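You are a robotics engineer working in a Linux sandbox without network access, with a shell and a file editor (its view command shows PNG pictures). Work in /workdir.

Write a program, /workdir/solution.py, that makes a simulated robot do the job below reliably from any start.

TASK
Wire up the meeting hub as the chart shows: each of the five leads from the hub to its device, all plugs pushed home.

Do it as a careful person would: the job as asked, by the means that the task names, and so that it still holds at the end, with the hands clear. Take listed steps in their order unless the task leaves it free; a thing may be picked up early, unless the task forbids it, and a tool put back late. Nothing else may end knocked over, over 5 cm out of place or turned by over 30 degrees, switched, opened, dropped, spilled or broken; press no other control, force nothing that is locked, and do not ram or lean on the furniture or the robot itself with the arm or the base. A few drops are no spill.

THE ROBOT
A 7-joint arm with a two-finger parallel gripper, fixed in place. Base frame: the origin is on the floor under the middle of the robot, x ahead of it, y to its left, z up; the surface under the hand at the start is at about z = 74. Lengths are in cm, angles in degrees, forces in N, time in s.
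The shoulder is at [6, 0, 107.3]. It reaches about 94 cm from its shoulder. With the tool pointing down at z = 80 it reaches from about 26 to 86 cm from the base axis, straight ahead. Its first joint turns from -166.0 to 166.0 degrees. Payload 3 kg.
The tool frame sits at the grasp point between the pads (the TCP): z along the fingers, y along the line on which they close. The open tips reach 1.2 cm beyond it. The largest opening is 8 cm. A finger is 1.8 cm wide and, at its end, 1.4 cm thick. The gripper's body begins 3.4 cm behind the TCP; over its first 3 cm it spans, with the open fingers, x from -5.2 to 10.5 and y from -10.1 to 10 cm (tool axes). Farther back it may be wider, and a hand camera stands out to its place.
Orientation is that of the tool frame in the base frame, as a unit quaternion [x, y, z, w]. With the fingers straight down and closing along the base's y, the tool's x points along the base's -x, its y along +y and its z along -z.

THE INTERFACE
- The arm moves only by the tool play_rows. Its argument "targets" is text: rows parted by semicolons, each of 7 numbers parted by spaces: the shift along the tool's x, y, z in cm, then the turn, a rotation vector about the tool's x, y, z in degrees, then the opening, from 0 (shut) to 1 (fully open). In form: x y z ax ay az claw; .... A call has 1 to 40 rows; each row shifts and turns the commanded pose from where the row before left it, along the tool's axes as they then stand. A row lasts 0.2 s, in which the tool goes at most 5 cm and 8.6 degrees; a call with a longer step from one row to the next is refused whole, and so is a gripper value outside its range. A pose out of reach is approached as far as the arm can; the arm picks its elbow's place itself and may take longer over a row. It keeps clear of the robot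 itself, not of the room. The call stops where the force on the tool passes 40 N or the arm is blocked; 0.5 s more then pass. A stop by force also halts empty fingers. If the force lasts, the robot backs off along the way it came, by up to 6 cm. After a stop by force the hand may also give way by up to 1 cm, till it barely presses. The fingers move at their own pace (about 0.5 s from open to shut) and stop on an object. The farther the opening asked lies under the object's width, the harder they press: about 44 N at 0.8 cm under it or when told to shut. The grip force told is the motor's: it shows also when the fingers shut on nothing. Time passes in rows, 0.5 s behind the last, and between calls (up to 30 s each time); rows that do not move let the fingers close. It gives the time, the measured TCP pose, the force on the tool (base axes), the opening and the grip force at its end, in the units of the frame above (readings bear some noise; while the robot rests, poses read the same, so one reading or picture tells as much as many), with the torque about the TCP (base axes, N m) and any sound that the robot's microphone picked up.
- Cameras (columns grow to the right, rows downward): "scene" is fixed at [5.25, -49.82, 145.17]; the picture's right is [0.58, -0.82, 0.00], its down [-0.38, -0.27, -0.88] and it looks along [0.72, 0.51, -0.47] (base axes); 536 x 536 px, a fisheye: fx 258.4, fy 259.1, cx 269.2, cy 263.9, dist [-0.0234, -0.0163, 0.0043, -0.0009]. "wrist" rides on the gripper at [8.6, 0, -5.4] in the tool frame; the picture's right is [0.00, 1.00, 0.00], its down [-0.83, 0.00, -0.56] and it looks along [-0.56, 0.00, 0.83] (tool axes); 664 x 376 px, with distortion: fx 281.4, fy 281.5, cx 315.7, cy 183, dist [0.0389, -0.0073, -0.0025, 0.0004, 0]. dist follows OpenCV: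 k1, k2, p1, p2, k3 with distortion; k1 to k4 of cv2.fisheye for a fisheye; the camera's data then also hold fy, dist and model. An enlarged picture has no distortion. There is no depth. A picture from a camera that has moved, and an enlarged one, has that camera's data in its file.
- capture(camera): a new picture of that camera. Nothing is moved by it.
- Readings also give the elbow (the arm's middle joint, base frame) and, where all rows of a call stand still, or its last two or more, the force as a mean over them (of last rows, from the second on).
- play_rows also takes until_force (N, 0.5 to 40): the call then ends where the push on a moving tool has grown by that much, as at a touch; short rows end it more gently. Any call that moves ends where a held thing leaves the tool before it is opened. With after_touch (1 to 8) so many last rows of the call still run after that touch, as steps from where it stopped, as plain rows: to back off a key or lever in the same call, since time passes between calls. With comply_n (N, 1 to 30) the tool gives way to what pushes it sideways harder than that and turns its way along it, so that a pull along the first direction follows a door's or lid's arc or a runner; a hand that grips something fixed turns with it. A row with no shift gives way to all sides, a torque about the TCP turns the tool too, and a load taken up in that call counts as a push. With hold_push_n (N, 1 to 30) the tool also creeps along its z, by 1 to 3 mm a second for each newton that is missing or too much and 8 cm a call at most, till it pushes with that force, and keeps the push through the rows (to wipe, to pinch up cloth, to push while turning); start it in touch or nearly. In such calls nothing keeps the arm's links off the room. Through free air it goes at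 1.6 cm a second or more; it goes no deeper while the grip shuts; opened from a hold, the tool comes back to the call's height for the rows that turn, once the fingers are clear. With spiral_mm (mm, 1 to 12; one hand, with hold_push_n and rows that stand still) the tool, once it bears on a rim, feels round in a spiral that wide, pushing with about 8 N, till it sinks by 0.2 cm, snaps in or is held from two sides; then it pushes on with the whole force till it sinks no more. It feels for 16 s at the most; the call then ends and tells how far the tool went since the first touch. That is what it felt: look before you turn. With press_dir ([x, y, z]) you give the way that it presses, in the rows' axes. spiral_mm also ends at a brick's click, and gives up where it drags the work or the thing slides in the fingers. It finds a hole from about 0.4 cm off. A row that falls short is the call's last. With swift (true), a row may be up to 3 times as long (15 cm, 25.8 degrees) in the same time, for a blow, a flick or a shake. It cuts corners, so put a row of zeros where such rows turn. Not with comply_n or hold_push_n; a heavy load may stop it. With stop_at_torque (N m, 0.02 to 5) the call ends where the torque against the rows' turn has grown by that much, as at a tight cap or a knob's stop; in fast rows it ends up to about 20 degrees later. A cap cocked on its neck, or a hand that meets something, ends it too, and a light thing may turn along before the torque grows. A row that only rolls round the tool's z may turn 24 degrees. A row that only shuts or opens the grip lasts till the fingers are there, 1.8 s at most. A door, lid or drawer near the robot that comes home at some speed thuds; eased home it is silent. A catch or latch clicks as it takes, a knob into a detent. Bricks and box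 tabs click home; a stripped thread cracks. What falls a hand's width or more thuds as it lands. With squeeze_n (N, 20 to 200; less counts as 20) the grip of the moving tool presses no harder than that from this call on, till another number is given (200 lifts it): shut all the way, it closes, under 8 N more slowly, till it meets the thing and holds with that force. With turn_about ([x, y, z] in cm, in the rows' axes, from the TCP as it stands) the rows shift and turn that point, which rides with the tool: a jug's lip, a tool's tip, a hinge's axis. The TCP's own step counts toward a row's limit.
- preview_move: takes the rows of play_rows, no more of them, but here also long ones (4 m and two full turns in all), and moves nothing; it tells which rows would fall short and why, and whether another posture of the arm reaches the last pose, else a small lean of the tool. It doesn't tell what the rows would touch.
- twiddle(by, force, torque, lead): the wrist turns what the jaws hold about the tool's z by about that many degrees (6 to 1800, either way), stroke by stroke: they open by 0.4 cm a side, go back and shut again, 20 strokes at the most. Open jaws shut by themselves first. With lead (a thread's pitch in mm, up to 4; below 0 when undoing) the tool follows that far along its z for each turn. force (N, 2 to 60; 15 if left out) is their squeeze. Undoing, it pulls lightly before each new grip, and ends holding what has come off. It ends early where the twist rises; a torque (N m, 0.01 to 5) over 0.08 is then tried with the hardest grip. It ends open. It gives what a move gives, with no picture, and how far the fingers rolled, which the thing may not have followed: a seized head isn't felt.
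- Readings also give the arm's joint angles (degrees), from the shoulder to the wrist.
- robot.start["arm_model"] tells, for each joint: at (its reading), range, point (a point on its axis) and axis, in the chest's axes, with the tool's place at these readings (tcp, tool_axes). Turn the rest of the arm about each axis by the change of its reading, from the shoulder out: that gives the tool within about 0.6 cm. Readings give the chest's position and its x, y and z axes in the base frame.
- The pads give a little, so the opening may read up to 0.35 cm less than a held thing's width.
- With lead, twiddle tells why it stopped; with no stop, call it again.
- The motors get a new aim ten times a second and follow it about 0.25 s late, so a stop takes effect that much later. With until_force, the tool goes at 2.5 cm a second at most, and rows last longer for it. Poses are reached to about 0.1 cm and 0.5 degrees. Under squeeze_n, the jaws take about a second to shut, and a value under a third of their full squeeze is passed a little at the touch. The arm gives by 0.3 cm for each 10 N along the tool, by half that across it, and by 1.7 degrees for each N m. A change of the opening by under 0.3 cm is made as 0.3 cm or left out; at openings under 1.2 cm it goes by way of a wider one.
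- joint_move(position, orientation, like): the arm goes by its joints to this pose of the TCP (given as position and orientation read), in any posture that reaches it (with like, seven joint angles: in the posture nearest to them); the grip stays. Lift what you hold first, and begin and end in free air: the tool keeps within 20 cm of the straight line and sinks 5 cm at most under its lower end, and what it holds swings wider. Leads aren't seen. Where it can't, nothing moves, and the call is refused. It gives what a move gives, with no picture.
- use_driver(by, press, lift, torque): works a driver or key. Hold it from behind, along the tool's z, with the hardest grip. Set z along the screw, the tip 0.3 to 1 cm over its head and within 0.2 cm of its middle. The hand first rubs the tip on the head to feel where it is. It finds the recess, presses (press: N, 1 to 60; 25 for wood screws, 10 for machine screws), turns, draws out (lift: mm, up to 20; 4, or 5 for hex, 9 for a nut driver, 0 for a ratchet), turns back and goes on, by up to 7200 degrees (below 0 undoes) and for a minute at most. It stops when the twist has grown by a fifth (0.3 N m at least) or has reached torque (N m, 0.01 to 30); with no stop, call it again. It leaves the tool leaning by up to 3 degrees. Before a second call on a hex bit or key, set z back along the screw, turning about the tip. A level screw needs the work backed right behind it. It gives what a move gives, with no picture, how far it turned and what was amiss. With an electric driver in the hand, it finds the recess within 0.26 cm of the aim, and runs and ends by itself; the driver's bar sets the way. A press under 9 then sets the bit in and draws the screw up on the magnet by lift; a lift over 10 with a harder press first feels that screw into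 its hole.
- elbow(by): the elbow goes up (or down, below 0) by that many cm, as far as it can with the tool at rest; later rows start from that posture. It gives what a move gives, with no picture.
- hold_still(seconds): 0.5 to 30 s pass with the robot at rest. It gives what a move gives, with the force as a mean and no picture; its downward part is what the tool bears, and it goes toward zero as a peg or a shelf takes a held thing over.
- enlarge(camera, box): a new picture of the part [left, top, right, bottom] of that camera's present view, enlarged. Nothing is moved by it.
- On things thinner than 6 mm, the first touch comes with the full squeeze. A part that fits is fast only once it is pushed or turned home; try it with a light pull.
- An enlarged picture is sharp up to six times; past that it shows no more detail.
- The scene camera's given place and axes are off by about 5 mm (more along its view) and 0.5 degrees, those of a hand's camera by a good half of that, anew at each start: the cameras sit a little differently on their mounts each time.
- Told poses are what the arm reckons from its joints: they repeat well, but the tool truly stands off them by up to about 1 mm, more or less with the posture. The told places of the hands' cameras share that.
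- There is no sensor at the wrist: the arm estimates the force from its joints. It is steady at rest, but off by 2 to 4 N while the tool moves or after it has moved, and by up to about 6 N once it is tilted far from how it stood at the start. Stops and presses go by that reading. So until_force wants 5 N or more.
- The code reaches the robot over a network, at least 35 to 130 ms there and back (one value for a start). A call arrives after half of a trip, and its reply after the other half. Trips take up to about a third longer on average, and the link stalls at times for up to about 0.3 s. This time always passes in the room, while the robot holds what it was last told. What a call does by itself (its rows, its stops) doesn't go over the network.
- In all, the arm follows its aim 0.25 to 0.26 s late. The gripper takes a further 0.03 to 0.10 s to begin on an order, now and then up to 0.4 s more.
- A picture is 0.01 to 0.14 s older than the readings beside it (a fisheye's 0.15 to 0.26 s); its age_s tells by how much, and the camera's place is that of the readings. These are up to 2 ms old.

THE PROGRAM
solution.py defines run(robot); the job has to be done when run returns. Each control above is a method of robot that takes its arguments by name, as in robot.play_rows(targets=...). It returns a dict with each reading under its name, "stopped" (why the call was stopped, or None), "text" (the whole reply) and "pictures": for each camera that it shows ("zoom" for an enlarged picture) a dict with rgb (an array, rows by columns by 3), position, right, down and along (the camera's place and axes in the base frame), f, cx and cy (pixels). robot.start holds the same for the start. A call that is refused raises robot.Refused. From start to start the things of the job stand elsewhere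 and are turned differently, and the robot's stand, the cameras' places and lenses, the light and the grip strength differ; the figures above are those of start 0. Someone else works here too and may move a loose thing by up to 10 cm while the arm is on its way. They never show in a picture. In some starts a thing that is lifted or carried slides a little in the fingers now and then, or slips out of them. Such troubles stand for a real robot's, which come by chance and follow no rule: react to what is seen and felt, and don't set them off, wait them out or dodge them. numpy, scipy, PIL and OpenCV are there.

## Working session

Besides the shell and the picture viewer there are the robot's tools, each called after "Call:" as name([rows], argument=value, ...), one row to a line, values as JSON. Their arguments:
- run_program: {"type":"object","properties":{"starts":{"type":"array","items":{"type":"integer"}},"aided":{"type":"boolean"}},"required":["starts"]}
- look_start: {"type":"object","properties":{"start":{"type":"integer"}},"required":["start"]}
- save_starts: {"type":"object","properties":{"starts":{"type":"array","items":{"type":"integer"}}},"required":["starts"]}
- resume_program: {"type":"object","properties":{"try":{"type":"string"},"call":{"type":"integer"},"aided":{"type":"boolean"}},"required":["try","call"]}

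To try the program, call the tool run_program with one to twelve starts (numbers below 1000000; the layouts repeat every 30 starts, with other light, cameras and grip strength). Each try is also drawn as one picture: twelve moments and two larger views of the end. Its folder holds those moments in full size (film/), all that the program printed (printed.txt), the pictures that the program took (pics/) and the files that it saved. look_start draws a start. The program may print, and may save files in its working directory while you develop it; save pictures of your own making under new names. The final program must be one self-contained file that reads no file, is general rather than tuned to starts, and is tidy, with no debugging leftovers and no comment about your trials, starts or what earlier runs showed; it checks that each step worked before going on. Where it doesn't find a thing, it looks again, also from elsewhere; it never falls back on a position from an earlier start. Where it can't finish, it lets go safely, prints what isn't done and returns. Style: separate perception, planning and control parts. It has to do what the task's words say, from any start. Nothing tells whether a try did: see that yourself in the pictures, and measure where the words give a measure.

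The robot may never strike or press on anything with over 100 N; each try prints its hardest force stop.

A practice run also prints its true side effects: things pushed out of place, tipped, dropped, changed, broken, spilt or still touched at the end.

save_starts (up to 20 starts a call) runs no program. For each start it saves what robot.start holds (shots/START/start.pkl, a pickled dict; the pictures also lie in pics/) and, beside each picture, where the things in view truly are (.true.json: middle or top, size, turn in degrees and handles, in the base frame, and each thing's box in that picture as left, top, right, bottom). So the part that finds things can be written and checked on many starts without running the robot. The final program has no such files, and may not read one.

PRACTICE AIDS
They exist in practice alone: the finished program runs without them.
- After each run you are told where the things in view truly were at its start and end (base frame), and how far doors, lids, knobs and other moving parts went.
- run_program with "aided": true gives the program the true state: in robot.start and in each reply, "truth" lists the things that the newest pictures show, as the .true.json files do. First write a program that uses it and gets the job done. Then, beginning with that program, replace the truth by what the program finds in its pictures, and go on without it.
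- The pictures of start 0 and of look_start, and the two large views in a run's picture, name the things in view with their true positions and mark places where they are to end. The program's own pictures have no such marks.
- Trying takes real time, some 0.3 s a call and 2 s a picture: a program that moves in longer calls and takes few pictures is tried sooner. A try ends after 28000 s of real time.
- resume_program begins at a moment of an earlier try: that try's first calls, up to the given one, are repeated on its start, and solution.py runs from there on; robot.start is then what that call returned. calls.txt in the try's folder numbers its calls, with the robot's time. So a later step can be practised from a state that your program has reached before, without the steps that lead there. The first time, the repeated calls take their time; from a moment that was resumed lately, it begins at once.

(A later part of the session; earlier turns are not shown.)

```bash
cd /workdir && cat src/b_sockets.py src/c_chart.py
```

```text
# ======================================================================================
# Perception: sockets, camera mount and chart
# ======================================================================================

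def ordered_corners(quad):
    """Corners of a level quadrilateral in a hand picture, which stands on its head:
    top left, top right, bottom right and bottom left as a person facing it would name them."""
    quad = quad[np.argsort(np.arctan2(*(quad - quad.mean(axis=0)).T[::-1]))]
    sides = np.roll(quad, -1, axis=0) - quad
    return np.roll(quad, -int(np.argmin(sides[:, 0] / np.linalg.norm(sides, axis=1))), axis=0)


def holed_quadrilaterals(mask, least_area):
    """Corners of the four-sided blobs of a mask that have holes in them."""
    contours, tree = cv2.findContours(mask.astype(np.uint8), cv2.RETR_CCOMP,
                                      cv2.CHAIN_APPROX_NONE)
    for contour, (_, _, child, parent) in zip(contours, tree[0] if contours else []):
        area = cv2.contourArea(contour)
        if parent >= 0 or child < 0 or area < least_area:
            continue
        hull = cv2.convexHull(contour)
        if len(hull) < 4:
            continue
        quad = cv2.approxPolyN(hull, 4).reshape(-1, 2).astype(np.float32)
        if len(quad) == 4 and area > 0.85 * cv2.contourArea(quad):
            yield ordered_corners(quad)


def find_plates(view, table_z):
    """Rough poses of the socket plates in a view; a pose's x points into the socket."""
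    grey, plates = cv2.GaussianBlur(view.grey, (0, 0), 0.7), []
    middle = table_z + SOCKET_HEIGHT
    for level in (35, 45, 58, 75, 95, 120, 150, 185):
        for quad in holed_quadrilaterals(grey > level, 80):
            top = view.hit(quad[:2], Z * (middle + PLATE[1] / 2), Z)
            foot = view.hit(quad[:1:-1], Z * (middle - PLATE[1] / 2), Z)
            left, right = (top + foot) / 2
            centre, across = (left + right) / 2, left - right
            if (abs(np.linalg.norm(across) - PLATE[0]) < 0.5
                    and np.linalg.norm((top - foot).mean(axis=0)[:2]) < 0.9
                    and view.camera.local(centre)[2] > 0
                    and all(np.linalg.norm(centre - p.at) > 1.5 for p in plates)):
                plates.append(Pose(centre, turn(Z, heading_of(across) - 90)))
    return plates


def line_up(plates):
    """The plates that stand in one row, from left to right, merged and turned with the row."""
    places, best = np.array([p.at for p in plates]).reshape(-1, 3), []
    headings = np.array([p.heading for p in plates])
    for first in places:
        for second in places[np.linalg.norm(places - first, axis=1) > 8]:
            heading = heading_of(second - first) - 90
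            members = np.flatnonzero((np.abs((places - first) @ direction(heading)) < 1.2)
                                     & (np.abs(wrapped(headings - heading)) < 25))
            if len(members) > len(best):
                best, rough = members, heading
    if len(best) == 0:
        return []
    axes = row_axes(places[best], rough)
    places = places[best][np.argsort(-places[best] @ axes[:, 1])]
    gaps = np.flatnonzero(np.linalg.norm(np.diff(places, axis=0), axis=1) > 2.5)
    return [Pose(group.mean(axis=0), axes) for group in np.split(places, gaps + 1)]


def row_axes(places, rough_heading):
    """Level axes whose y runs along the line through the places."""
    local = places @ turn(Z, rough_heading)
    slope = np.polyfit(local[:, 1], local[:, 0], 1)[0]
    return turn(Z, rough_heading - np.degrees(np.arctan(slope)))


def edge_offsets(image, pixels, normals, reach):
    """How far along each normal the image falls most steeply, and how steeply."""
    steps = np.arange(-reach - 1, reach + 1.01, 0.5)
    profile = sample_pixels(image, pixels[:, None] + steps[None, :, None] * normals[:, None])
    fall = -ndimage.gaussian_filter1d(profile, 2.0, axis=1, order=1, mode="nearest")
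    peak = np.argmax(fall[:, 2:-2], axis=1) + 2
    before, at, after = (fall[np.arange(len(peak)), peak + k] for k in (-1, 0, 1))
    shift = np.clip((before - after) / np.minimum(2 * (before - 2 * at + after), -1e-9), -1, 1)
    return steps[peak] + 0.5 * shift, at


def fit_outline(view, image, outline, start, spread, reaches):
    """Move a model until its outline lies on the falling edges of an image.

    `outline(numbers)` gives a function that places the outline's points for any numbers, and
    the outward normals in the picture. `spread` tells how far the numbers may be from `start`,
    `reaches` how many pixels each round searches. Gives the numbers and the share of the
    outline that was found.
    """
    numbers = start = np.array(start, float)
    for reach in reaches:
        points, normals = outline(numbers)
        pixels = view.project(points(numbers))
        offsets, steepness = edge_offsets(image, pixels, normals, reach)
        good = view.sees(points(numbers)) & (steepness > 0.3 * np.percentile(steepness, 70))
        weights = np.minimum(steepness / (np.percentile(steepness, 70) + 1e-6), 1)[good]
        edges = pixels + offsets[:, None] * normals

        def misses(trial):
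            return ((view.project(points(trial)) - edges) * normals).sum(axis=1)[good]

        def costs(trial):
            scale = max(0.7, reach / 6)
            robust = scale * np.sqrt(np.log1p((misses(trial) / scale) ** 2))
            return np.r_[weights * robust * np.sign(misses(trial)), (trial - start) / spread]

        numbers = least_squares(costs, numbers, x_scale=spread, max_nfev=15).x
    return numbers, float((np.abs(misses(numbers)) < 1.5).sum() / len(good))


def outward_normals(tangents, pixels):
    normals = tangents[:, ::-1] * [1, -1] / np.linalg.norm(tangents, axis=1, keepdims=True)
    return normals * np.sign((normals * (pixels - pixels.mean(axis=0))).sum(axis=1))[:, None]


def measure_plate(view, guess, doubt, depth_doubt=None):
    """The exact pose of the plate that stands within `doubt` of `guess`; None if not seen."""
    right, step, border = -guess.axes[:, 1], 0.05, 0.2
    if not view.sees(rectangle(guess.at, right, -Z, PLATE)).all():
        return None
    grey = view.sample(view.grey, patch(guess.at, right, -Z, np.add(PLATE, 2 * (doubt + border)),
                                        step))
    model = np.pad(np.ones([round(s / step) for s in PLATE[::-1]], np.float32), round(border / step))
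    match = cv2.matchTemplate(np.sqrt(grey), model, cv2.TM_CCOEFF_NORMED)
    across, down = np.array(cv2.minMaxLoc(match)[3]) * step - doubt
    guess = guess.shifted(across * right - down * Z)

    corners = rectangle(guess.at, right, -Z, PLATE)
    if not view.sees(corners).all():
        return None
    shares = np.linspace(0.1, 0.9, 12)[:, None]
    sides = list(zip(corners, np.roll(corners, -1, axis=0)))
    rim = np.vstack([a + shares * (b - a) for a, b in sides])
    tangents = np.vstack([np.tile(view.project(b) - view.project(a), (len(shares), 1))
                          for a, b in sides])
    normals = outward_normals(tangents, view.project(rim))
    reach = max(4.0, 0.15 * view.focal[0] / view.camera.local(guess.at)[2])
    shift, share = fit_outline(view, view.grey,
                               lambda _: (lambda s: rim + guess.axes @ s, normals), np.zeros(3),
                               np.array([depth_doubt or doubt, doubt, doubt]), (reach, 3, 3))
    return guess.shifted(guess.axes @ shift) if share > 0.65 else None


def hole_kind(view, plate):
    """The kind of plug that fits a plate's hole."""
    step = 0.02
    grey = view.sample(view.grey, patch(plate.at, -plate.axes[:, 1], -Z, (2.2, 1.5), step))
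    dark = grey < (np.percentile(grey, 1) + np.median(grey)) / 2
    size = np.array([dark.sum(axis=1).max(), dark.sum(axis=0).max()]) * step
    return min(LEADS.values(), key=lambda kind: np.linalg.norm(size - kind.hole))


def calibrate_mount(sightings, places):
    """How the hand camera truly sits, relative to its told pose.

    A sighting is (told camera pose, number of a plate, its middle as that camera saw it).
    Gives the correction and the typical miss in cm.
    """
    def misses(numbers):
        mount, plates = small_pose(numbers), numbers[6:].reshape(-1, 3)
        result = []
        for camera, index, seen in sightings:
            q = (camera @ mount).local(plates[index])
            result += list(q[:2] - seen[:2] * q[2] / seen[2])
        return np.array(result)

    spread = np.array([0.3, 0.3, 0.4, 0.4, 0.4, 0.4])
    numbers = least_squares(lambda n: np.r_[misses(n) / 0.03, n[:6] / spread],
                            np.r_[np.zeros(6), np.ravel(places)], loss="soft_l1").x
    return small_pose(numbers), float(np.median(np.abs(misses(numbers))))



CHART_HUES = {"red": (-20, 12), "orange": (14, 37), "yellow": (39, 65), "green": (95, 165)}


def hue_of(rgb):
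    """Hue in degrees from -60 to 300, so that the reds lie together."""
    return (cv2.cvtColor(np.float32(rgb), cv2.COLOR_RGB2HSV)[..., 0] + 60) % 360 - 60


def word_in(grey, ground):
    """The light word on a dark ground, cut out and scaled so that words can be compared by
    their dot product; None if there is none."""
    if ground.sum() < 50:
        return None
    dark, light = np.percentile(grey[ground], (20, 98))
    ink = ground & (grey > (dark + light) / 2)
    if light < 1.5 * dark or ink.sum() < 20:
        return None
    rows = np.flatnonzero(ink.sum(axis=1) > 0.2 * ink.sum(axis=1).max())
    columns = np.flatnonzero(ink[rows[0]:rows[-1] + 1].sum(axis=0) > 1)
    if len(columns) == 0:
        return None
    word = cv2.resize(grey[rows[0]:rows[-1] + 1, columns[0]:columns[-1] + 1], (96, 20),
                      interpolation=cv2.INTER_AREA)
    word = cv2.GaussianBlur(word, (0, 0), 1.3).ravel()
    return (word - word.mean()) / (np.linalg.norm(word - word.mean()) + 1e-6)


def socket_label(view, plate):
    """The word printed above a socket's plate."""
    grey = view.sample(view.grey, patch(plate.at + 1.75 * Z, -plate.axes[:, 1], -Z, (4.3, 1.25),
                                        0.02))
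    return word_in(grey, np.ones(grey.shape, bool))


def chart_lines(view, region):
    """The two ends, left and right, of each coloured line drawn on light paper. `region` is an
    upright grid of points near the chart, and the ends lie in its plane."""
    rgb = np.float32(view.sample(view.rgb, region))
    hue, value = hue_of(rgb), rgb.max(axis=2)
    saturation = np.ptp(rgb, axis=2) / (value + 1)
    paper = (saturation < 0.25) & (value > 0.6 * np.percentile(value, 95))
    step, lines = np.linalg.norm(region[0, 1] - region[0, 0]), {}
    for colour, (low, high) in CHART_HUES.items():
        mask = np.uint8((hue > low) & (hue < high) & (saturation > 0.42) & (value > 50))
        mask = cv2.morphologyEx(mask, cv2.MORPH_CLOSE, np.ones((1, int(2.5 / step) | 1)))
        count, labels, stats, _ = cv2.connectedComponentsWithStats(mask)
        for label in np.argsort(-stats[1:, cv2.CC_STAT_WIDTH])[:3] + 1:
            rows, columns = np.nonzero(labels == label)
            length = stats[label, cv2.CC_STAT_WIDTH]
            if length * step < 8:
                continue
            line = np.poly1d(np.polyfit(columns, rows, 1))
            span = np.linspace(columns.min(), columns.max(), 21).astype(int)
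            beside = [paper[np.clip(line(span[4:-4]) + k * length, 0, len(paper) - 1).astype(int),
                            span[4:-4]].mean() for k in (-0.07, 0.07)]
            if np.std(rows - line(columns)) < 0.04 * length and np.mean(beside) > 0.5:
                lines[colour] = [region[0, c] - Z * step * line(c) for c in span[[0, -1]]]
                break
    return lines


def chart_labels(view, left, right):
    """The words in the dark fields at the left and the right end of a line on the chart. Each
    is read at many slants, since the chart may lean."""
    length, words = np.linalg.norm(right - left), ([], [])
    along = (right - left) / length
    for readings, centre in zip(words, (left - 0.33 * length * along, right + 0.33 * length * along)):
        for slant in np.linspace(-0.6, 0.6, 13):
            grey = view.sample(view.grey, patch(centre, along, slant * along - Z,
                                                (0.66 * length, 0.17 * length), length / 400))
            dark = np.uint8(grey < np.mean(np.percentile(grey, (10, 97))))
            contours = cv2.findContours(dark, cv2.RETR_EXTERNAL, cv2.CHAIN_APPROX_SIMPLE)[0]
            ground = np.zeros_like(dark)
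            if contours:
                cv2.fillConvexPoly(ground, cv2.convexHull(max(contours, key=cv2.contourArea)), 1)
            word = word_in(grey, cv2.erode(ground, np.ones((9, 9))) > 0)
            readings += [] if word is None else [word]
    return words
```

```bash
cd /workdir && cat src/d_leads.py src/e_plan.py
```

```text
# ======================================================================================
# Perception: leads and plugs
# ======================================================================================

def sort_colours(rgb, seen):
    """Masks of the bare table and of each lead's colour in a picture of the table top.

    Colours are taken relative to the table round about, which cancels shadows and colour cast.
    """
    rgb = rgb.astype(np.float32) + 1
    relative = rgb / np.median(rgb[seen], axis=0).astype(np.float32)
    light = relative.mean(axis=2)
    bare = seen & (np.ptp(relative, axis=2) < 0.22 * light) & (light > 0.4) & (light < 1.7)
    weight = cv2.blur(bare.astype(np.float32), (41, 41)) + 1e-3
    relative /= ((cv2.blur(light * bare, (41, 41)) + 1e-3) / weight)[..., None]
    hue, chroma, peak = hue_of(relative), np.ptp(relative, axis=2), relative.max(axis=2)
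    white = (relative.min(axis=2) > 1.15) & (peak > 1.6) & (chroma < 0.55 * peak)
    warm = ~white & (chroma > 0.65) & (chroma > 0.45 * peak)
    masks = {"red": warm & (hue > -20) & (hue <= 13),
             "orange": warm & (hue > 13) & (hue <= 30),
             "yellow": warm & (hue > 30) & (hue <= 60),
             "green": (chroma > 0.27) & (hue > 80) & (hue < 150),
             "white": white}
    return bare, {colour: mask & seen for colour, mask in masks.items()}


def without_specks(mask, least_cells):
    _, labels, stats, _ = cv2.connectedComponentsWithStats(mask.astype(np.uint8))
    return mask & (stats[:, cv2.CC_STAT_AREA] >= least_cells)[labels]


def disc(radius):
    return cv2.getStructuringElement(cv2.MORPH_ELLIPSE, (2 * radius + 1, 2 * radius + 1))


def morphed(mask, operation, radius):
    return cv2.morphologyEx(mask.astype(np.uint8), operation, disc(radius)).astype(bool)


def beside_fingers(view, points):
    """Which points the open fingers don't hide."""
    q = view.camera.local(points)
    return (q[..., 1] < 0.24 * q[..., 2]) | (np.abs(q[..., 0]) < 0.3 * q[..., 2])


class TableMap:
    """The table before the sockets as seen from above, with a mask for each lead."""

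    STEP = 0.1
    HEIGHT = 0.5        # of the plane that the pictures are laid on

    def __init__(self, right, left, depth=33.0):
        self.low = np.array([-depth, right])
        xs, ys = np.arange(-depth, -0.15, self.STEP), np.arange(right, left, self.STEP)
        self.points = np.stack(np.meshgrid(xs, ys, [self.HEIGHT], indexing="ij"), -1)[:, :, 0]
        shape = self.points.shape[:2]
        self.aside = np.full(shape, np.inf)     # how far from the side each cell was seen
        self.bare, self.table = np.zeros(shape, bool), np.zeros(shape, bool)
        self.leads = {colour: np.zeros(shape, bool) for colour in COLOURS}

    def add(self, view, overrule=False):
        """Take what a view shows more squarely than those before it, or all that it shows."""
        seen = view.sees(self.points) & beside_fingers(view, self.points)
        aside = np.abs(self.points[..., 1] - view.camera.at[1])
        better = seen & (overrule | (aside < self.aside))
        if not better.any():
            return
        bare, masks = sort_colours(view.sample(view.rgb, self.points), seen)
        self.aside[better], self.bare[better] = aside[better], bare[better]
        cells = np.argwhere(without_specks(morphed(self.bare, cv2.MORPH_OPEN, 3), 400))
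        if len(cells):
            self.table = cv2.fillConvexPoly(np.zeros(seen.shape, np.uint8), cv2.convexHull(
                cells[:, ::-1].astype(np.int32)), 1).astype(bool)
        for colour in COLOURS:
            self.leads[colour][better] = without_specks(masks[colour] & self.table, 12)[better]

    def others(self, colour):
        return np.any([mask for name, mask in self.leads.items() if name != colour], axis=0)

    def read(self, layer, points):
        """A layer's values at points; zero outside the map."""
        cells = (np.asarray(points)[..., :2] - self.low) / self.STEP
        return ndimage.map_coordinates(np.asarray(layer, np.float32), np.moveaxis(cells, -1, 0),
                                       order=1)


def area(along, across, step=0.15):
    """Points that fill a level rectangle, given by its two ranges."""
    xs, ys = (np.linspace(a, b, int(round((b - a) / step)) + 1) for a, b in (along, across))
    return np.stack(np.meshgrid(xs, ys, [0.0]), -1).reshape(-1, 3)


def mirrored(points):
    return np.vstack([points, points * [1, -1, 1]])


def plug_template(kind, slack):
    """Points round the middle of a plug's body, and what its colour counts at each."""
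    half, side = BODY_LENGTH / 2, kind.width / 2
    parts = [(area((-half + 0.1, half - 0.1), (-side + 0.1, side - 0.1), 0.25), 1.0),
             (mirrored(area((-half, half), (side + slack / 2, side + slack / 2 + 0.3), 0.3)), -0.6),
             (area((half + slack, half + slack + 0.9), (-side, side), 0.3), -0.6),
             (mirrored(area((-half - slack - 0.5, -half - slack), (0.6, side + 0.1), 0.2)), -0.15),
             (area((-half - 2.0, -half - 0.4), (0, 0), 0.2), 0.2)]
    return (np.vstack([points for points, _ in parts]),
            np.concatenate([np.full(len(points), w / len(points)) for points, w in parts]))


def find_plugs(table, colour, slack):
    """Poses of the plugs of one colour, the clearest first. A plug's pose lies in the middle of
    its body, with x toward the tip. `slack` allows for the slant of the pictures."""
    kind, own, others = LEADS[colour], table.leads[colour], table.others(colour)
    points, weights = plug_template(kind, slack)
    covered = others & morphed(own, cv2.MORPH_CLOSE, 5)
    layer = cv2.GaussianBlur(np.float32(own | covered), (0, 0), 1.0)
    thick = cv2.blur(layer, (11, 11)) > 0.72

    def scores(places, heading):
        return table.read(layer, places[..., None, :] + points @ turn(Z, heading).T) @ weights

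    places, headings, plugs = table.points[::2, ::2][thick[::2, ::2]], np.arange(0, 360, 10), []
    rough = np.array([scores(places, heading) for heading in headings])
    while len(plugs) < 3 and rough.size and rough.max() > 0.6:
        row, column = np.unravel_index(np.argmax(rough), rough.shape)
        start = np.r_[places[column, :2], headings[row]]
        best = minimize(lambda n: -scores(np.r_[n[:2], 0], n[2]), start, method="Nelder-Mead",
                        options={"initial_simplex": start + np.diag([0.2, 0.2, 5, 0])[:, :3],
                                 "xatol": 0.02, "fatol": 1e-3})
        if -best.fun > 0.78:
            plugs.append(Pose(np.r_[best.x[:2], kind.height / 2], turn(Z, best.x[2])))
        rough[:, np.linalg.norm(places[:, :2] - best.x[:2], axis=1) < 1.3] = 0
    return [plug for i, plug in enumerate(plugs)
            if not any(np.all(np.abs(p.local(plug.at)[:2]) < (3, 1)) for p in plugs[:i])]


class Cord:
    """Ways along one lead on a map; they may pass under other leads and over short gaps."""

    COARSE = 2          # map cells a step

    def __init__(self, table, colour):
        own = table.leads[colour]
        region = morphed(own, cv2.MORPH_DILATE, 9)
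        _, labels = cv2.connectedComponents(region.astype(np.uint8))
        sizes = np.bincount(labels[own], minlength=labels.max() + 1)
        region &= (sizes >= 150)[labels]
        pick = np.s_[::self.COARSE, ::self.COARSE]
        region, middle = region[pick], cv2.GaussianBlur(np.float32(own), (0, 0), 1.5)[pick]
        index = np.cumsum(region).reshape(region.shape) - 1
        cells, cost = np.argwhere(region), 1 / (0.15 + middle[region])
        self.points, self.on_lead = table.points[pick][region], middle[region] > 0.45
        starts, ends, costs = [], [], []
        for step in ((0, 1), (1, 0), (1, 1), (1, -1)):
            near = cells + step
            inside = np.flatnonzero(np.all((near >= 0) & (near < region.shape), axis=1))
            inside = inside[region[tuple(near[inside].T)]]
            starts.append(inside)
            ends.append(index[tuple(near[inside].T)])
            costs.append(np.hypot(*step) * (cost[inside] + cost[ends[-1]]))
        self.graph = sparse.csr_matrix(
            (np.concatenate(costs), (np.concatenate(starts), np.concatenate(ends))),
            shape=(len(cells), len(cells)))

    def way_from(self, place):
        """Points along the lead from the part nearest to `place` to its far end."""
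        if not self.on_lead.any():
            return np.zeros((0, 3))
        apart = np.linalg.norm(self.points[:, :2] - place[:2], axis=1)
        first = int(np.argmin(np.where(self.on_lead, apart, np.inf)))
        cost, before = dijkstra(self.graph, False, first, return_predecessors=True)
        way = [int(np.argmax(np.where(self.on_lead & np.isfinite(cost), cost, -1)))]
        while way[-1] != first:
            way.append(before[way[-1]])
        return ndimage.gaussian_filter1d(self.points[way[::-1]], 1.5, axis=0, mode="nearest")

    def ends(self):
        """Both ends of each separate stretch of the lead."""
        _, pieces = connected_components(self.graph, directed=False)
        ends = []
        for piece in np.unique(pieces[self.on_lead]):
            way = self.way_from(self.way_from(self.points[self.on_lead & (pieces == piece)][0])[-1])
            ends += [way[0], way[-1]]
        return ends


def plug_corners(kind):
    """Points on the rounded corners of a plug's body, in the plug's own axes."""
    radius = 0.24
    signs = np.array([[x, y, z] for x in (-1, 1) for y in (-1, 1) for z in (-1, 1)])
    ball = np.array([turn(Z, a) @ turn(Y, -b) @ X for a in (0, 30, 60, 90) for b in (0, 30, 60, 90)])
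    core = np.array([BODY_LENGTH, kind.width, kind.height]) / 2 - radius
    return (signs[:, None] * (core + radius * ball)).reshape(-1, 3)


def colour_image(view, colour):
    """An image that is bright where a view shows one lead's colour."""
    red, green, blue = np.moveaxis(cv2.GaussianBlur(np.float32(view.rgb), (0, 0), 0.8), 2, 0)
    if colour == "white":
        return np.sqrt(np.minimum(red, blue))
    lead = green - (red + blue) / 2 if colour == "green" else red - blue
    return 100 * np.maximum(lead, 0) / (red + green + blue + 35)


def fit_plug(view, image, kind, guess, spread):
    """Fit a plug's body to its outline. `spread` tells how far it may be from `guess`, in
    shifts along and turns about its own axes. Gives the pose and the share of outline found."""
    corners, pixels_per_cm = plug_corners(kind), view.focal[0] / view.camera.local(guess.at)[2]

    def outline(numbers):
        pixels = view.project((guess @ small_pose(numbers)).place(corners))
        ring = ConvexHull(pixels).vertices
        ring = np.r_[ring, ring[0]]
        sides = np.diff(pixels[ring], axis=0)
        run = np.r_[0, np.cumsum(np.linalg.norm(sides, axis=1))]
        stations = np.linspace(0, run[-1], 120, endpoint=False)
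        rim = np.column_stack([np.interp(stations, run, corners[ring, k]) for k in range(3)])

        def points(trial):
            return (guess @ small_pose(trial)).place(rim)

        tangents = sides[np.searchsorted(run, stations, side="right") - 1]
        return points, outward_normals(tangents, view.project(points(numbers)))

    numbers, share = fit_outline(view, image, outline, np.zeros(6), np.array(spread),
                                 np.maximum(np.array([0.18, 0.08, 0.04]) * pixels_per_cm, 3))
    return guess @ small_pose(numbers), share


def find_held_plug(view, colour, guess):
    """The pose of a plug between the fingers, which may have slid from `guess`; None if its
    outline isn't there."""
    image, best = colour_image(view, colour), (0.4, None)
    for slides in (product((0,), (0, -0.25, 0.25), (0,)),
                   product((0, -0.5, 0.5), (0, -0.3, 0.3, -0.6), (0, -10, 10))):
        for ahead, up, pitch in slides:
            plug, share = fit_plug(view, image, LEADS[colour],
                                   guess @ small_pose([ahead, 0, up, 0, pitch, 0]),
                                   [0.04, 0.2, 0.2, 0.7, 1.5, 0.7])
            score = share - 0.1 * abs(guess.local(plug.at)[0]) - 0.04 * abs(pitch) / 10
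            best = max(best, (score, plug), key=lambda option: option[0])
        note('fit', round(best[0], 2))
        if best[0] > 0.55:
            break
    return best[1]


# ======================================================================================
# Planning
# ======================================================================================

ROW_HEIGHT = 23.0       # no device is taller
CARRY_HEIGHT = 7.0      # of the TCP; clears plugs that lie about or sit in their sockets
FINGER_REACH = 1.2      # beyond the TCP
PAD_HALF_WIDTH = 0.9
FINGER_THICKNESS = 1.4
LEAD_LENGTH = 48.0
HAND_OUTLINE = mirrored(np.array([          # in the tool frame
    [-0.9, 3.0, 1.2], [0.9, 3.0, 1.2], [-2.2, 10.1, -3.4], [2.2, 10.1, -3.4], [-3, 10.1, -10],
    [3, 10.1, -10], [-5.2, 1.7, -4.6], [-5.2, 1.7, -8.3], [9.5, 2.5, -5.0], [11, 2.5, -9],
    [-4.5, 4.5, -12], [4.5, 4.5, -12], [-4.5, 4.5, -20], [4.5, 4.5, -20]]))


@dataclass(eq=False)
class Socket:
    plate: Pose
    kind: PlugKind
    label: np.ndarray
    on_hub: bool
    colour: str = ""        # of the lead that the chart gives it
    filled: bool = False

    @property
    def lean(self):
        """The hand may stand over the low hub, but has to keep before a device."""
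        return 15.0 if self.on_hub else 28.0

    @property
    def setback(self):
        """Where to hold a plug: the TCP's distance behind the front of its body."""
        return 2.1 if self.on_hub else 2.75

    @property
    def seat(self):
        """The pose of a plug that is home."""
        return self.plate.shifted(self.plate.axes @ [-BODY_LENGTH / 2, 0, 0])

    def __str__(self):
        return f"the {self.colour} lead at {'the hub' if self.on_hub else 'its device'}"


@dataclass
class LooseEnd:
    socket: Socket          # where it belongs
    place: np.ndarray
    plug: Pose = None       # None where the plug is hidden


@dataclass
class Grasp:
    pose: Pose
    opening: float
    cost: float
    gap: float = 0.0            # between the fingers and the table; 0 is a light touch
    slide_back: float = 0.0     # how far to draw a plug back before it is lifted


def hub_among(plates):
    """The numbers of the plates that stand closest together, one for each lead."""
    count = len(LEADS)
    first = min(range(len(plates) - count + 1),
                key=lambda i: np.linalg.norm(plates[i].at - plates[i + count - 1].at))
    return range(first, first + count)


def match_labels(words, sockets):
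    """The lead for each socket, or None if the words seen for the leads leave a doubt."""
    scores = np.full((len(COLOURS), len(sockets)), -9.0)
    for i, colour in enumerate(COLOURS):
        fitting = [j for j, socket in enumerate(sockets) if socket.kind == LEADS[colour]]
        if len(fitting) == 1:
            scores[i, fitting] = 1.0
        elif words[colour]:
            likeness = np.array(words[colour]) @ np.array([sockets[j].label for j in fitting]).T
            scores[i, fitting] = likeness[np.argmax(likeness.max(axis=1))]
    leads, places = linear_sum_assignment(-scores)
    chosen, next_best = scores[leads, places], np.sort(scores, axis=1)[:, -2]
    if np.all((chosen > 0.8) & (chosen > next_best + 0.03)):
        return [COLOURS[i] for i in np.argsort(places)]
    return None


def viewpoint(camera_on_tool, target, distance, lean, heading=0.0, roll=0.0):
    """A tool pose from which the camera sees `target`, rolled about the line of sight."""
    axes = hand_axes(heading, lean)
    sight = axes @ camera_on_tool.axes @ turn(X, -6) @ Z
    axes = turn(sight, roll) @ axes
    return Pose(target - distance * sight - axes @ camera_on_tool.at, axes)


def lookouts(camera_on_tool, target, distance, lean):
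    """Tool poses that see `target` from above, the steepest first; the later ones need less
    reach."""
    return [viewpoint(camera_on_tool, target, distance, lean + more, heading)
            for more, heading in ((0, 0), (8, 0), (16, 10), (24, 20), (32, 25))]


def intrusion(pose):
    """How far the hand reaches past the sockets' faces, at heights where devices may stand."""
    points = pose.place(HAND_OUTLINE)
    return points[points[:, 2] < ROW_HEIGHT, 0].max(initial=-np.inf)


def way_past_row(start, goal):
    """Waypoints to `goal` that keep the hand off the devices."""
    worst = max(intrusion(start.toward(goal, share)) for share in np.linspace(0.05, 0.95, 19))
    if worst < max(-1.5, min(intrusion(start), intrusion(goal), -0.3)):
        return [goal]
    back = -(worst + 2.0) * X
    return [start.shifted(back), goal.shifted(back), goal]


def loose_ends(table, sockets):
    """The ends of the leads that still lie on the table; of two, the left gets the left socket."""
    ends = []
    for colour in COLOURS:
        own = [s for s in sockets if s.colour == colour]
        empty, seats = [s for s in own if not s.filled], [s.seat.at for s in own if s.filled]
        if not empty:
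            continue
        plugs = [p for p in find_plugs(table, colour, slack=0.7)
                 if not any(p.at[0] > -4 and abs(p.at[1] - seat[1]) < 2 for seat in seats)]
        found = [(p.at, p) for p in plugs[:len(empty)]]
        if len(found) < len(empty):
            tips = [tip for tip in Cord(table, colour).ends()
                    if tip[0] > -3 or table.read(table.table, [tip - 2 * X, tip + 2 * X]).all()]
            for place in seats + [place for place, _ in found]:
                tips = sorted(tips, key=lambda tip: np.linalg.norm(tip[:2] - place[:2]))[1:]
            found += [(tip, None) for tip in sorted(tips, key=lambda tip: -tip[0])]
        found = sorted(found[:len(empty)], key=lambda end: -end[0][1])
        if len(found) == 1:
            empty.sort(key=lambda s: abs(s.plate.at[1] - found[0][0][1]))
        ends += [LooseEnd(socket, *end) for socket, end in zip(empty, found)]
    return ends


def finger_height(lean):
    """The TCP's height at which the fingers touch the table."""
    lean = np.radians(lean)
    return FINGER_REACH * np.cos(lean) + PAD_HALF_WIDTH * abs(np.sin(lean))


def finger_span(lean):
    """From where to where, ahead of the TCP, the fingers are as low as a plug."""
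    sin, cos = np.sin(np.radians(lean)), np.cos(np.radians(lean))
    return (FINGER_REACH * sin - PAD_HALF_WIDTH * cos - 1.1 * sin / cos,
            FINGER_REACH * sin + PAD_HALF_WIDTH * cos)


def plug_grasps(table, plug, socket):
    """Ways to take a plug so that it can go straight into `socket`, the best first."""
    width, lean = socket.kind.width, socket.lean
    rear, front = finger_span(lean)
    own, others = table.leads[socket.colour], table.others(socket.colour)
    bodies = morphed(own | others, cv2.MORPH_OPEN, 5)
    local = plug.local(table.points)
    in_line = np.abs(local[..., 1]) < width / 2 + 0.3
    cords, bodies = others | (own & ~in_line), bodies & (others | own) & ~in_line
    across = others & (np.abs(local[..., 1]) < width / 2)
    lying_over = local[across & (np.abs(local[..., 0] - 0.7) < 2.3), 0]
    slide_back = 7.0 if len(lying_over) > 8 else 2.0
    grasps = []
    for extra in (0.0, 0.3, -0.4) if socket.on_hub else (0.0, 0.2):
        hold = BODY_LENGTH / 2 - socket.setback - extra
        if np.sum((lying_over > hold + rear - 0.1) & (lying_over < hold + front + 0.1)) > 4:
            continue
        for twist in (0, -8, 8, -16, 16, -24, 24):
            heading = wrapped(plug.heading + twist)
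            foot = Pose(plug.place([hold, 0, 0]) * [1, 1, 0], turn(Z, heading))
            for margin in (0.55, 0.35):
                half = (width / 2 + margin) / np.cos(np.radians(twist)) + abs(twist) / 45
                swept = foot.place(mirrored(area((rear - 0.2, front + 0.2),
                                                 (width / 2, half + FINGER_THICKNESS + 0.15))))
                over_cords = table.read(cords, swept).sum() > 2
                gap = CORD_WIDTH if over_cords else 0.0
                pose = Pose(foot.at + Z * (finger_height(lean) + gap), hand_axes(heading, lean))
                if (abs(heading) < 115 and intrusion(pose) < -0.5
                        and table.read(bodies, swept).sum() < 2):
                    cost = (abs(twist) / 16 + abs(extra) + (margin < 0.5) * 0.5 + 2.0 * over_cords
                            + (slide_back > 2) * 1.0 + max(abs(heading) - 60, 0) / 40)
                    grasps.append(Grasp(pose, 2 * half, cost, gap, slide_back))
    return sorted(grasps, key=lambda grasp: grasp.cost)


def clearance_map(table, colours):
    """For each cell, how far it is to the given leads and to the table's edge."""
    taken = np.any([table.leads[colour] for colour in colours], axis=0) | ~table.table
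    return cv2.distanceTransform(np.uint8(~taken), cv2.DIST_L2, 3) * table.STEP


def room_for_plug(clearance, table, place, heading):
    """How much free table there would be round a plug."""
    return table.read(clearance, place + np.outer([-1.5, 0, 1.5], direction(heading))).min()


def free_spot(table, colour, near):
    """A place near `near` where a plug that points at the sockets is easy to take again."""
    clearance = clearance_map(table, [c for c in COLOURS if c != colour])
    spots = area((-16, -7), (near[1] - 8, near[1] + 8), 1.0)
    return max(spots, key=lambda spot: min(room_for_plug(clearance, table, spot, 0), 3.0)
               - 0.05 * np.linalg.norm(spot[:2] - near[:2]))


def cord_pinches(table, colour, way, anchored):
    """Ways to pinch a cord near the start of `way`, the best first. Each comes with the length
    of lead before it and the heading in which that part leaves the fingers."""
    own, others = table.leads[colour], table.others(colour)
    run = np.r_[0, np.cumsum(np.linalg.norm(np.diff(way, axis=0), axis=1))]
    pinches = []
    for length in np.arange(3.7, min(run[-1] - (10 if anchored else 1.5), 26), 0.5):
        strand = np.column_stack([np.interp(length + np.linspace(-2, 2, 21), run, way[:, k])
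                                  for k in (0, 1)] + [np.zeros(21)])
        toward_end = heading_of(strand[6] - strand[14])
        if table.read(own, strand[7:14]).mean() < 0.7:
            continue
        for twist in (0, -20, 20, -40, 40):
            heading = (toward_end + twist + 90) % 180 - 90
            half = 0.75 + abs(twist) / 45
            pose = Pose(strand[10] + Z * finger_height(0), hand_axes(heading, 0))
            swept = Pose(strand[10], turn(Z, heading)).place(mirrored(
                area((-1.1, 1.1), (0, half + FINGER_THICKNESS + 0.15))))
            off_strand = np.linalg.norm(swept[:, None] - strand, axis=2).min(axis=1) > 0.5
            if (intrusion(pose) < -0.6 and table.read(others, swept).sum() < 2
                    and table.read(own, swept[off_strand]).sum() < 2):
                cost = length / 4 + abs(twist) / 20 + abs(heading) / 90
                pinches.append((Grasp(pose, 2 * half, cost), length, toward_end))
    return sorted(pinches, key=lambda pinch: pinch[0].cost)


def drag_goal(table, end, pinch, length, toward_end, anchors):
    """Where to take a pinched cord so that its plug trails out onto free table, pointing at the
    sockets. `anchors` are the places where the lead is already plugged in."""
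    clearance = clearance_map(table, [c for c in COLOURS if c != end.socket.colour])
    in_gap = end.place[0] > -2.5
    start, best = end.place * [1, 1, 0], (np.inf, None)
    for heading in range(-20, 21, 10) if in_gap else range(-90, 91, 15):
        turning = np.clip(wrapped(heading - toward_end), -100, 100)
        hand = np.clip(wrapped(pinch.pose.heading + 180) + turning, -100, 100)
        for travel in np.arange(10.0 if in_gap else 5.0, 17.0):
            plug = start - travel * direction(heading)
            goal = Pose(plug - length * direction(heading) + Z * pinch.pose.at[2],
                        hand_axes(hand, 0))
            if intrusion(goal) > -1.5 or any(
                    np.linalg.norm(goal.at - a) > LEAD_LENGTH - length - 5 for a in anchors):
                continue
            cost = (2 * max(3 - room_for_plug(clearance, table, plug, heading), 0) + travel / 6
                    + abs(heading) / 40 + abs(turning) / 60 + max(plug[0] + 7, 0)
                    + max(-22 - goal.at[0], 0)
                    + np.linalg.norm(plug[:2] - end.socket.plate.at[:2]) / 20)
            best = min(best, (cost, goal), key=lambda option: option[0])
    return best[1]


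def lean_for(held):
    """The hand's lean at which a plug is level; `held` is its pose in the tool frame."""
    return float(np.degrees(np.arctan2(held.axes[2, 0], -held.axes[0, 0])))


def tool_pose_to_seat(socket_seat, held):
    """The tool pose that brings a plug to its seat. The pads keep it square, so only the lean
    is left to choose."""
    axes = socket_seat.axes @ hand_axes(0, lean_for(held))
    tip = np.array([BODY_LENGTH / 2, 0, 0])
    return Pose(socket_seat.place(tip) - axes @ held.place(tip), axes)
```

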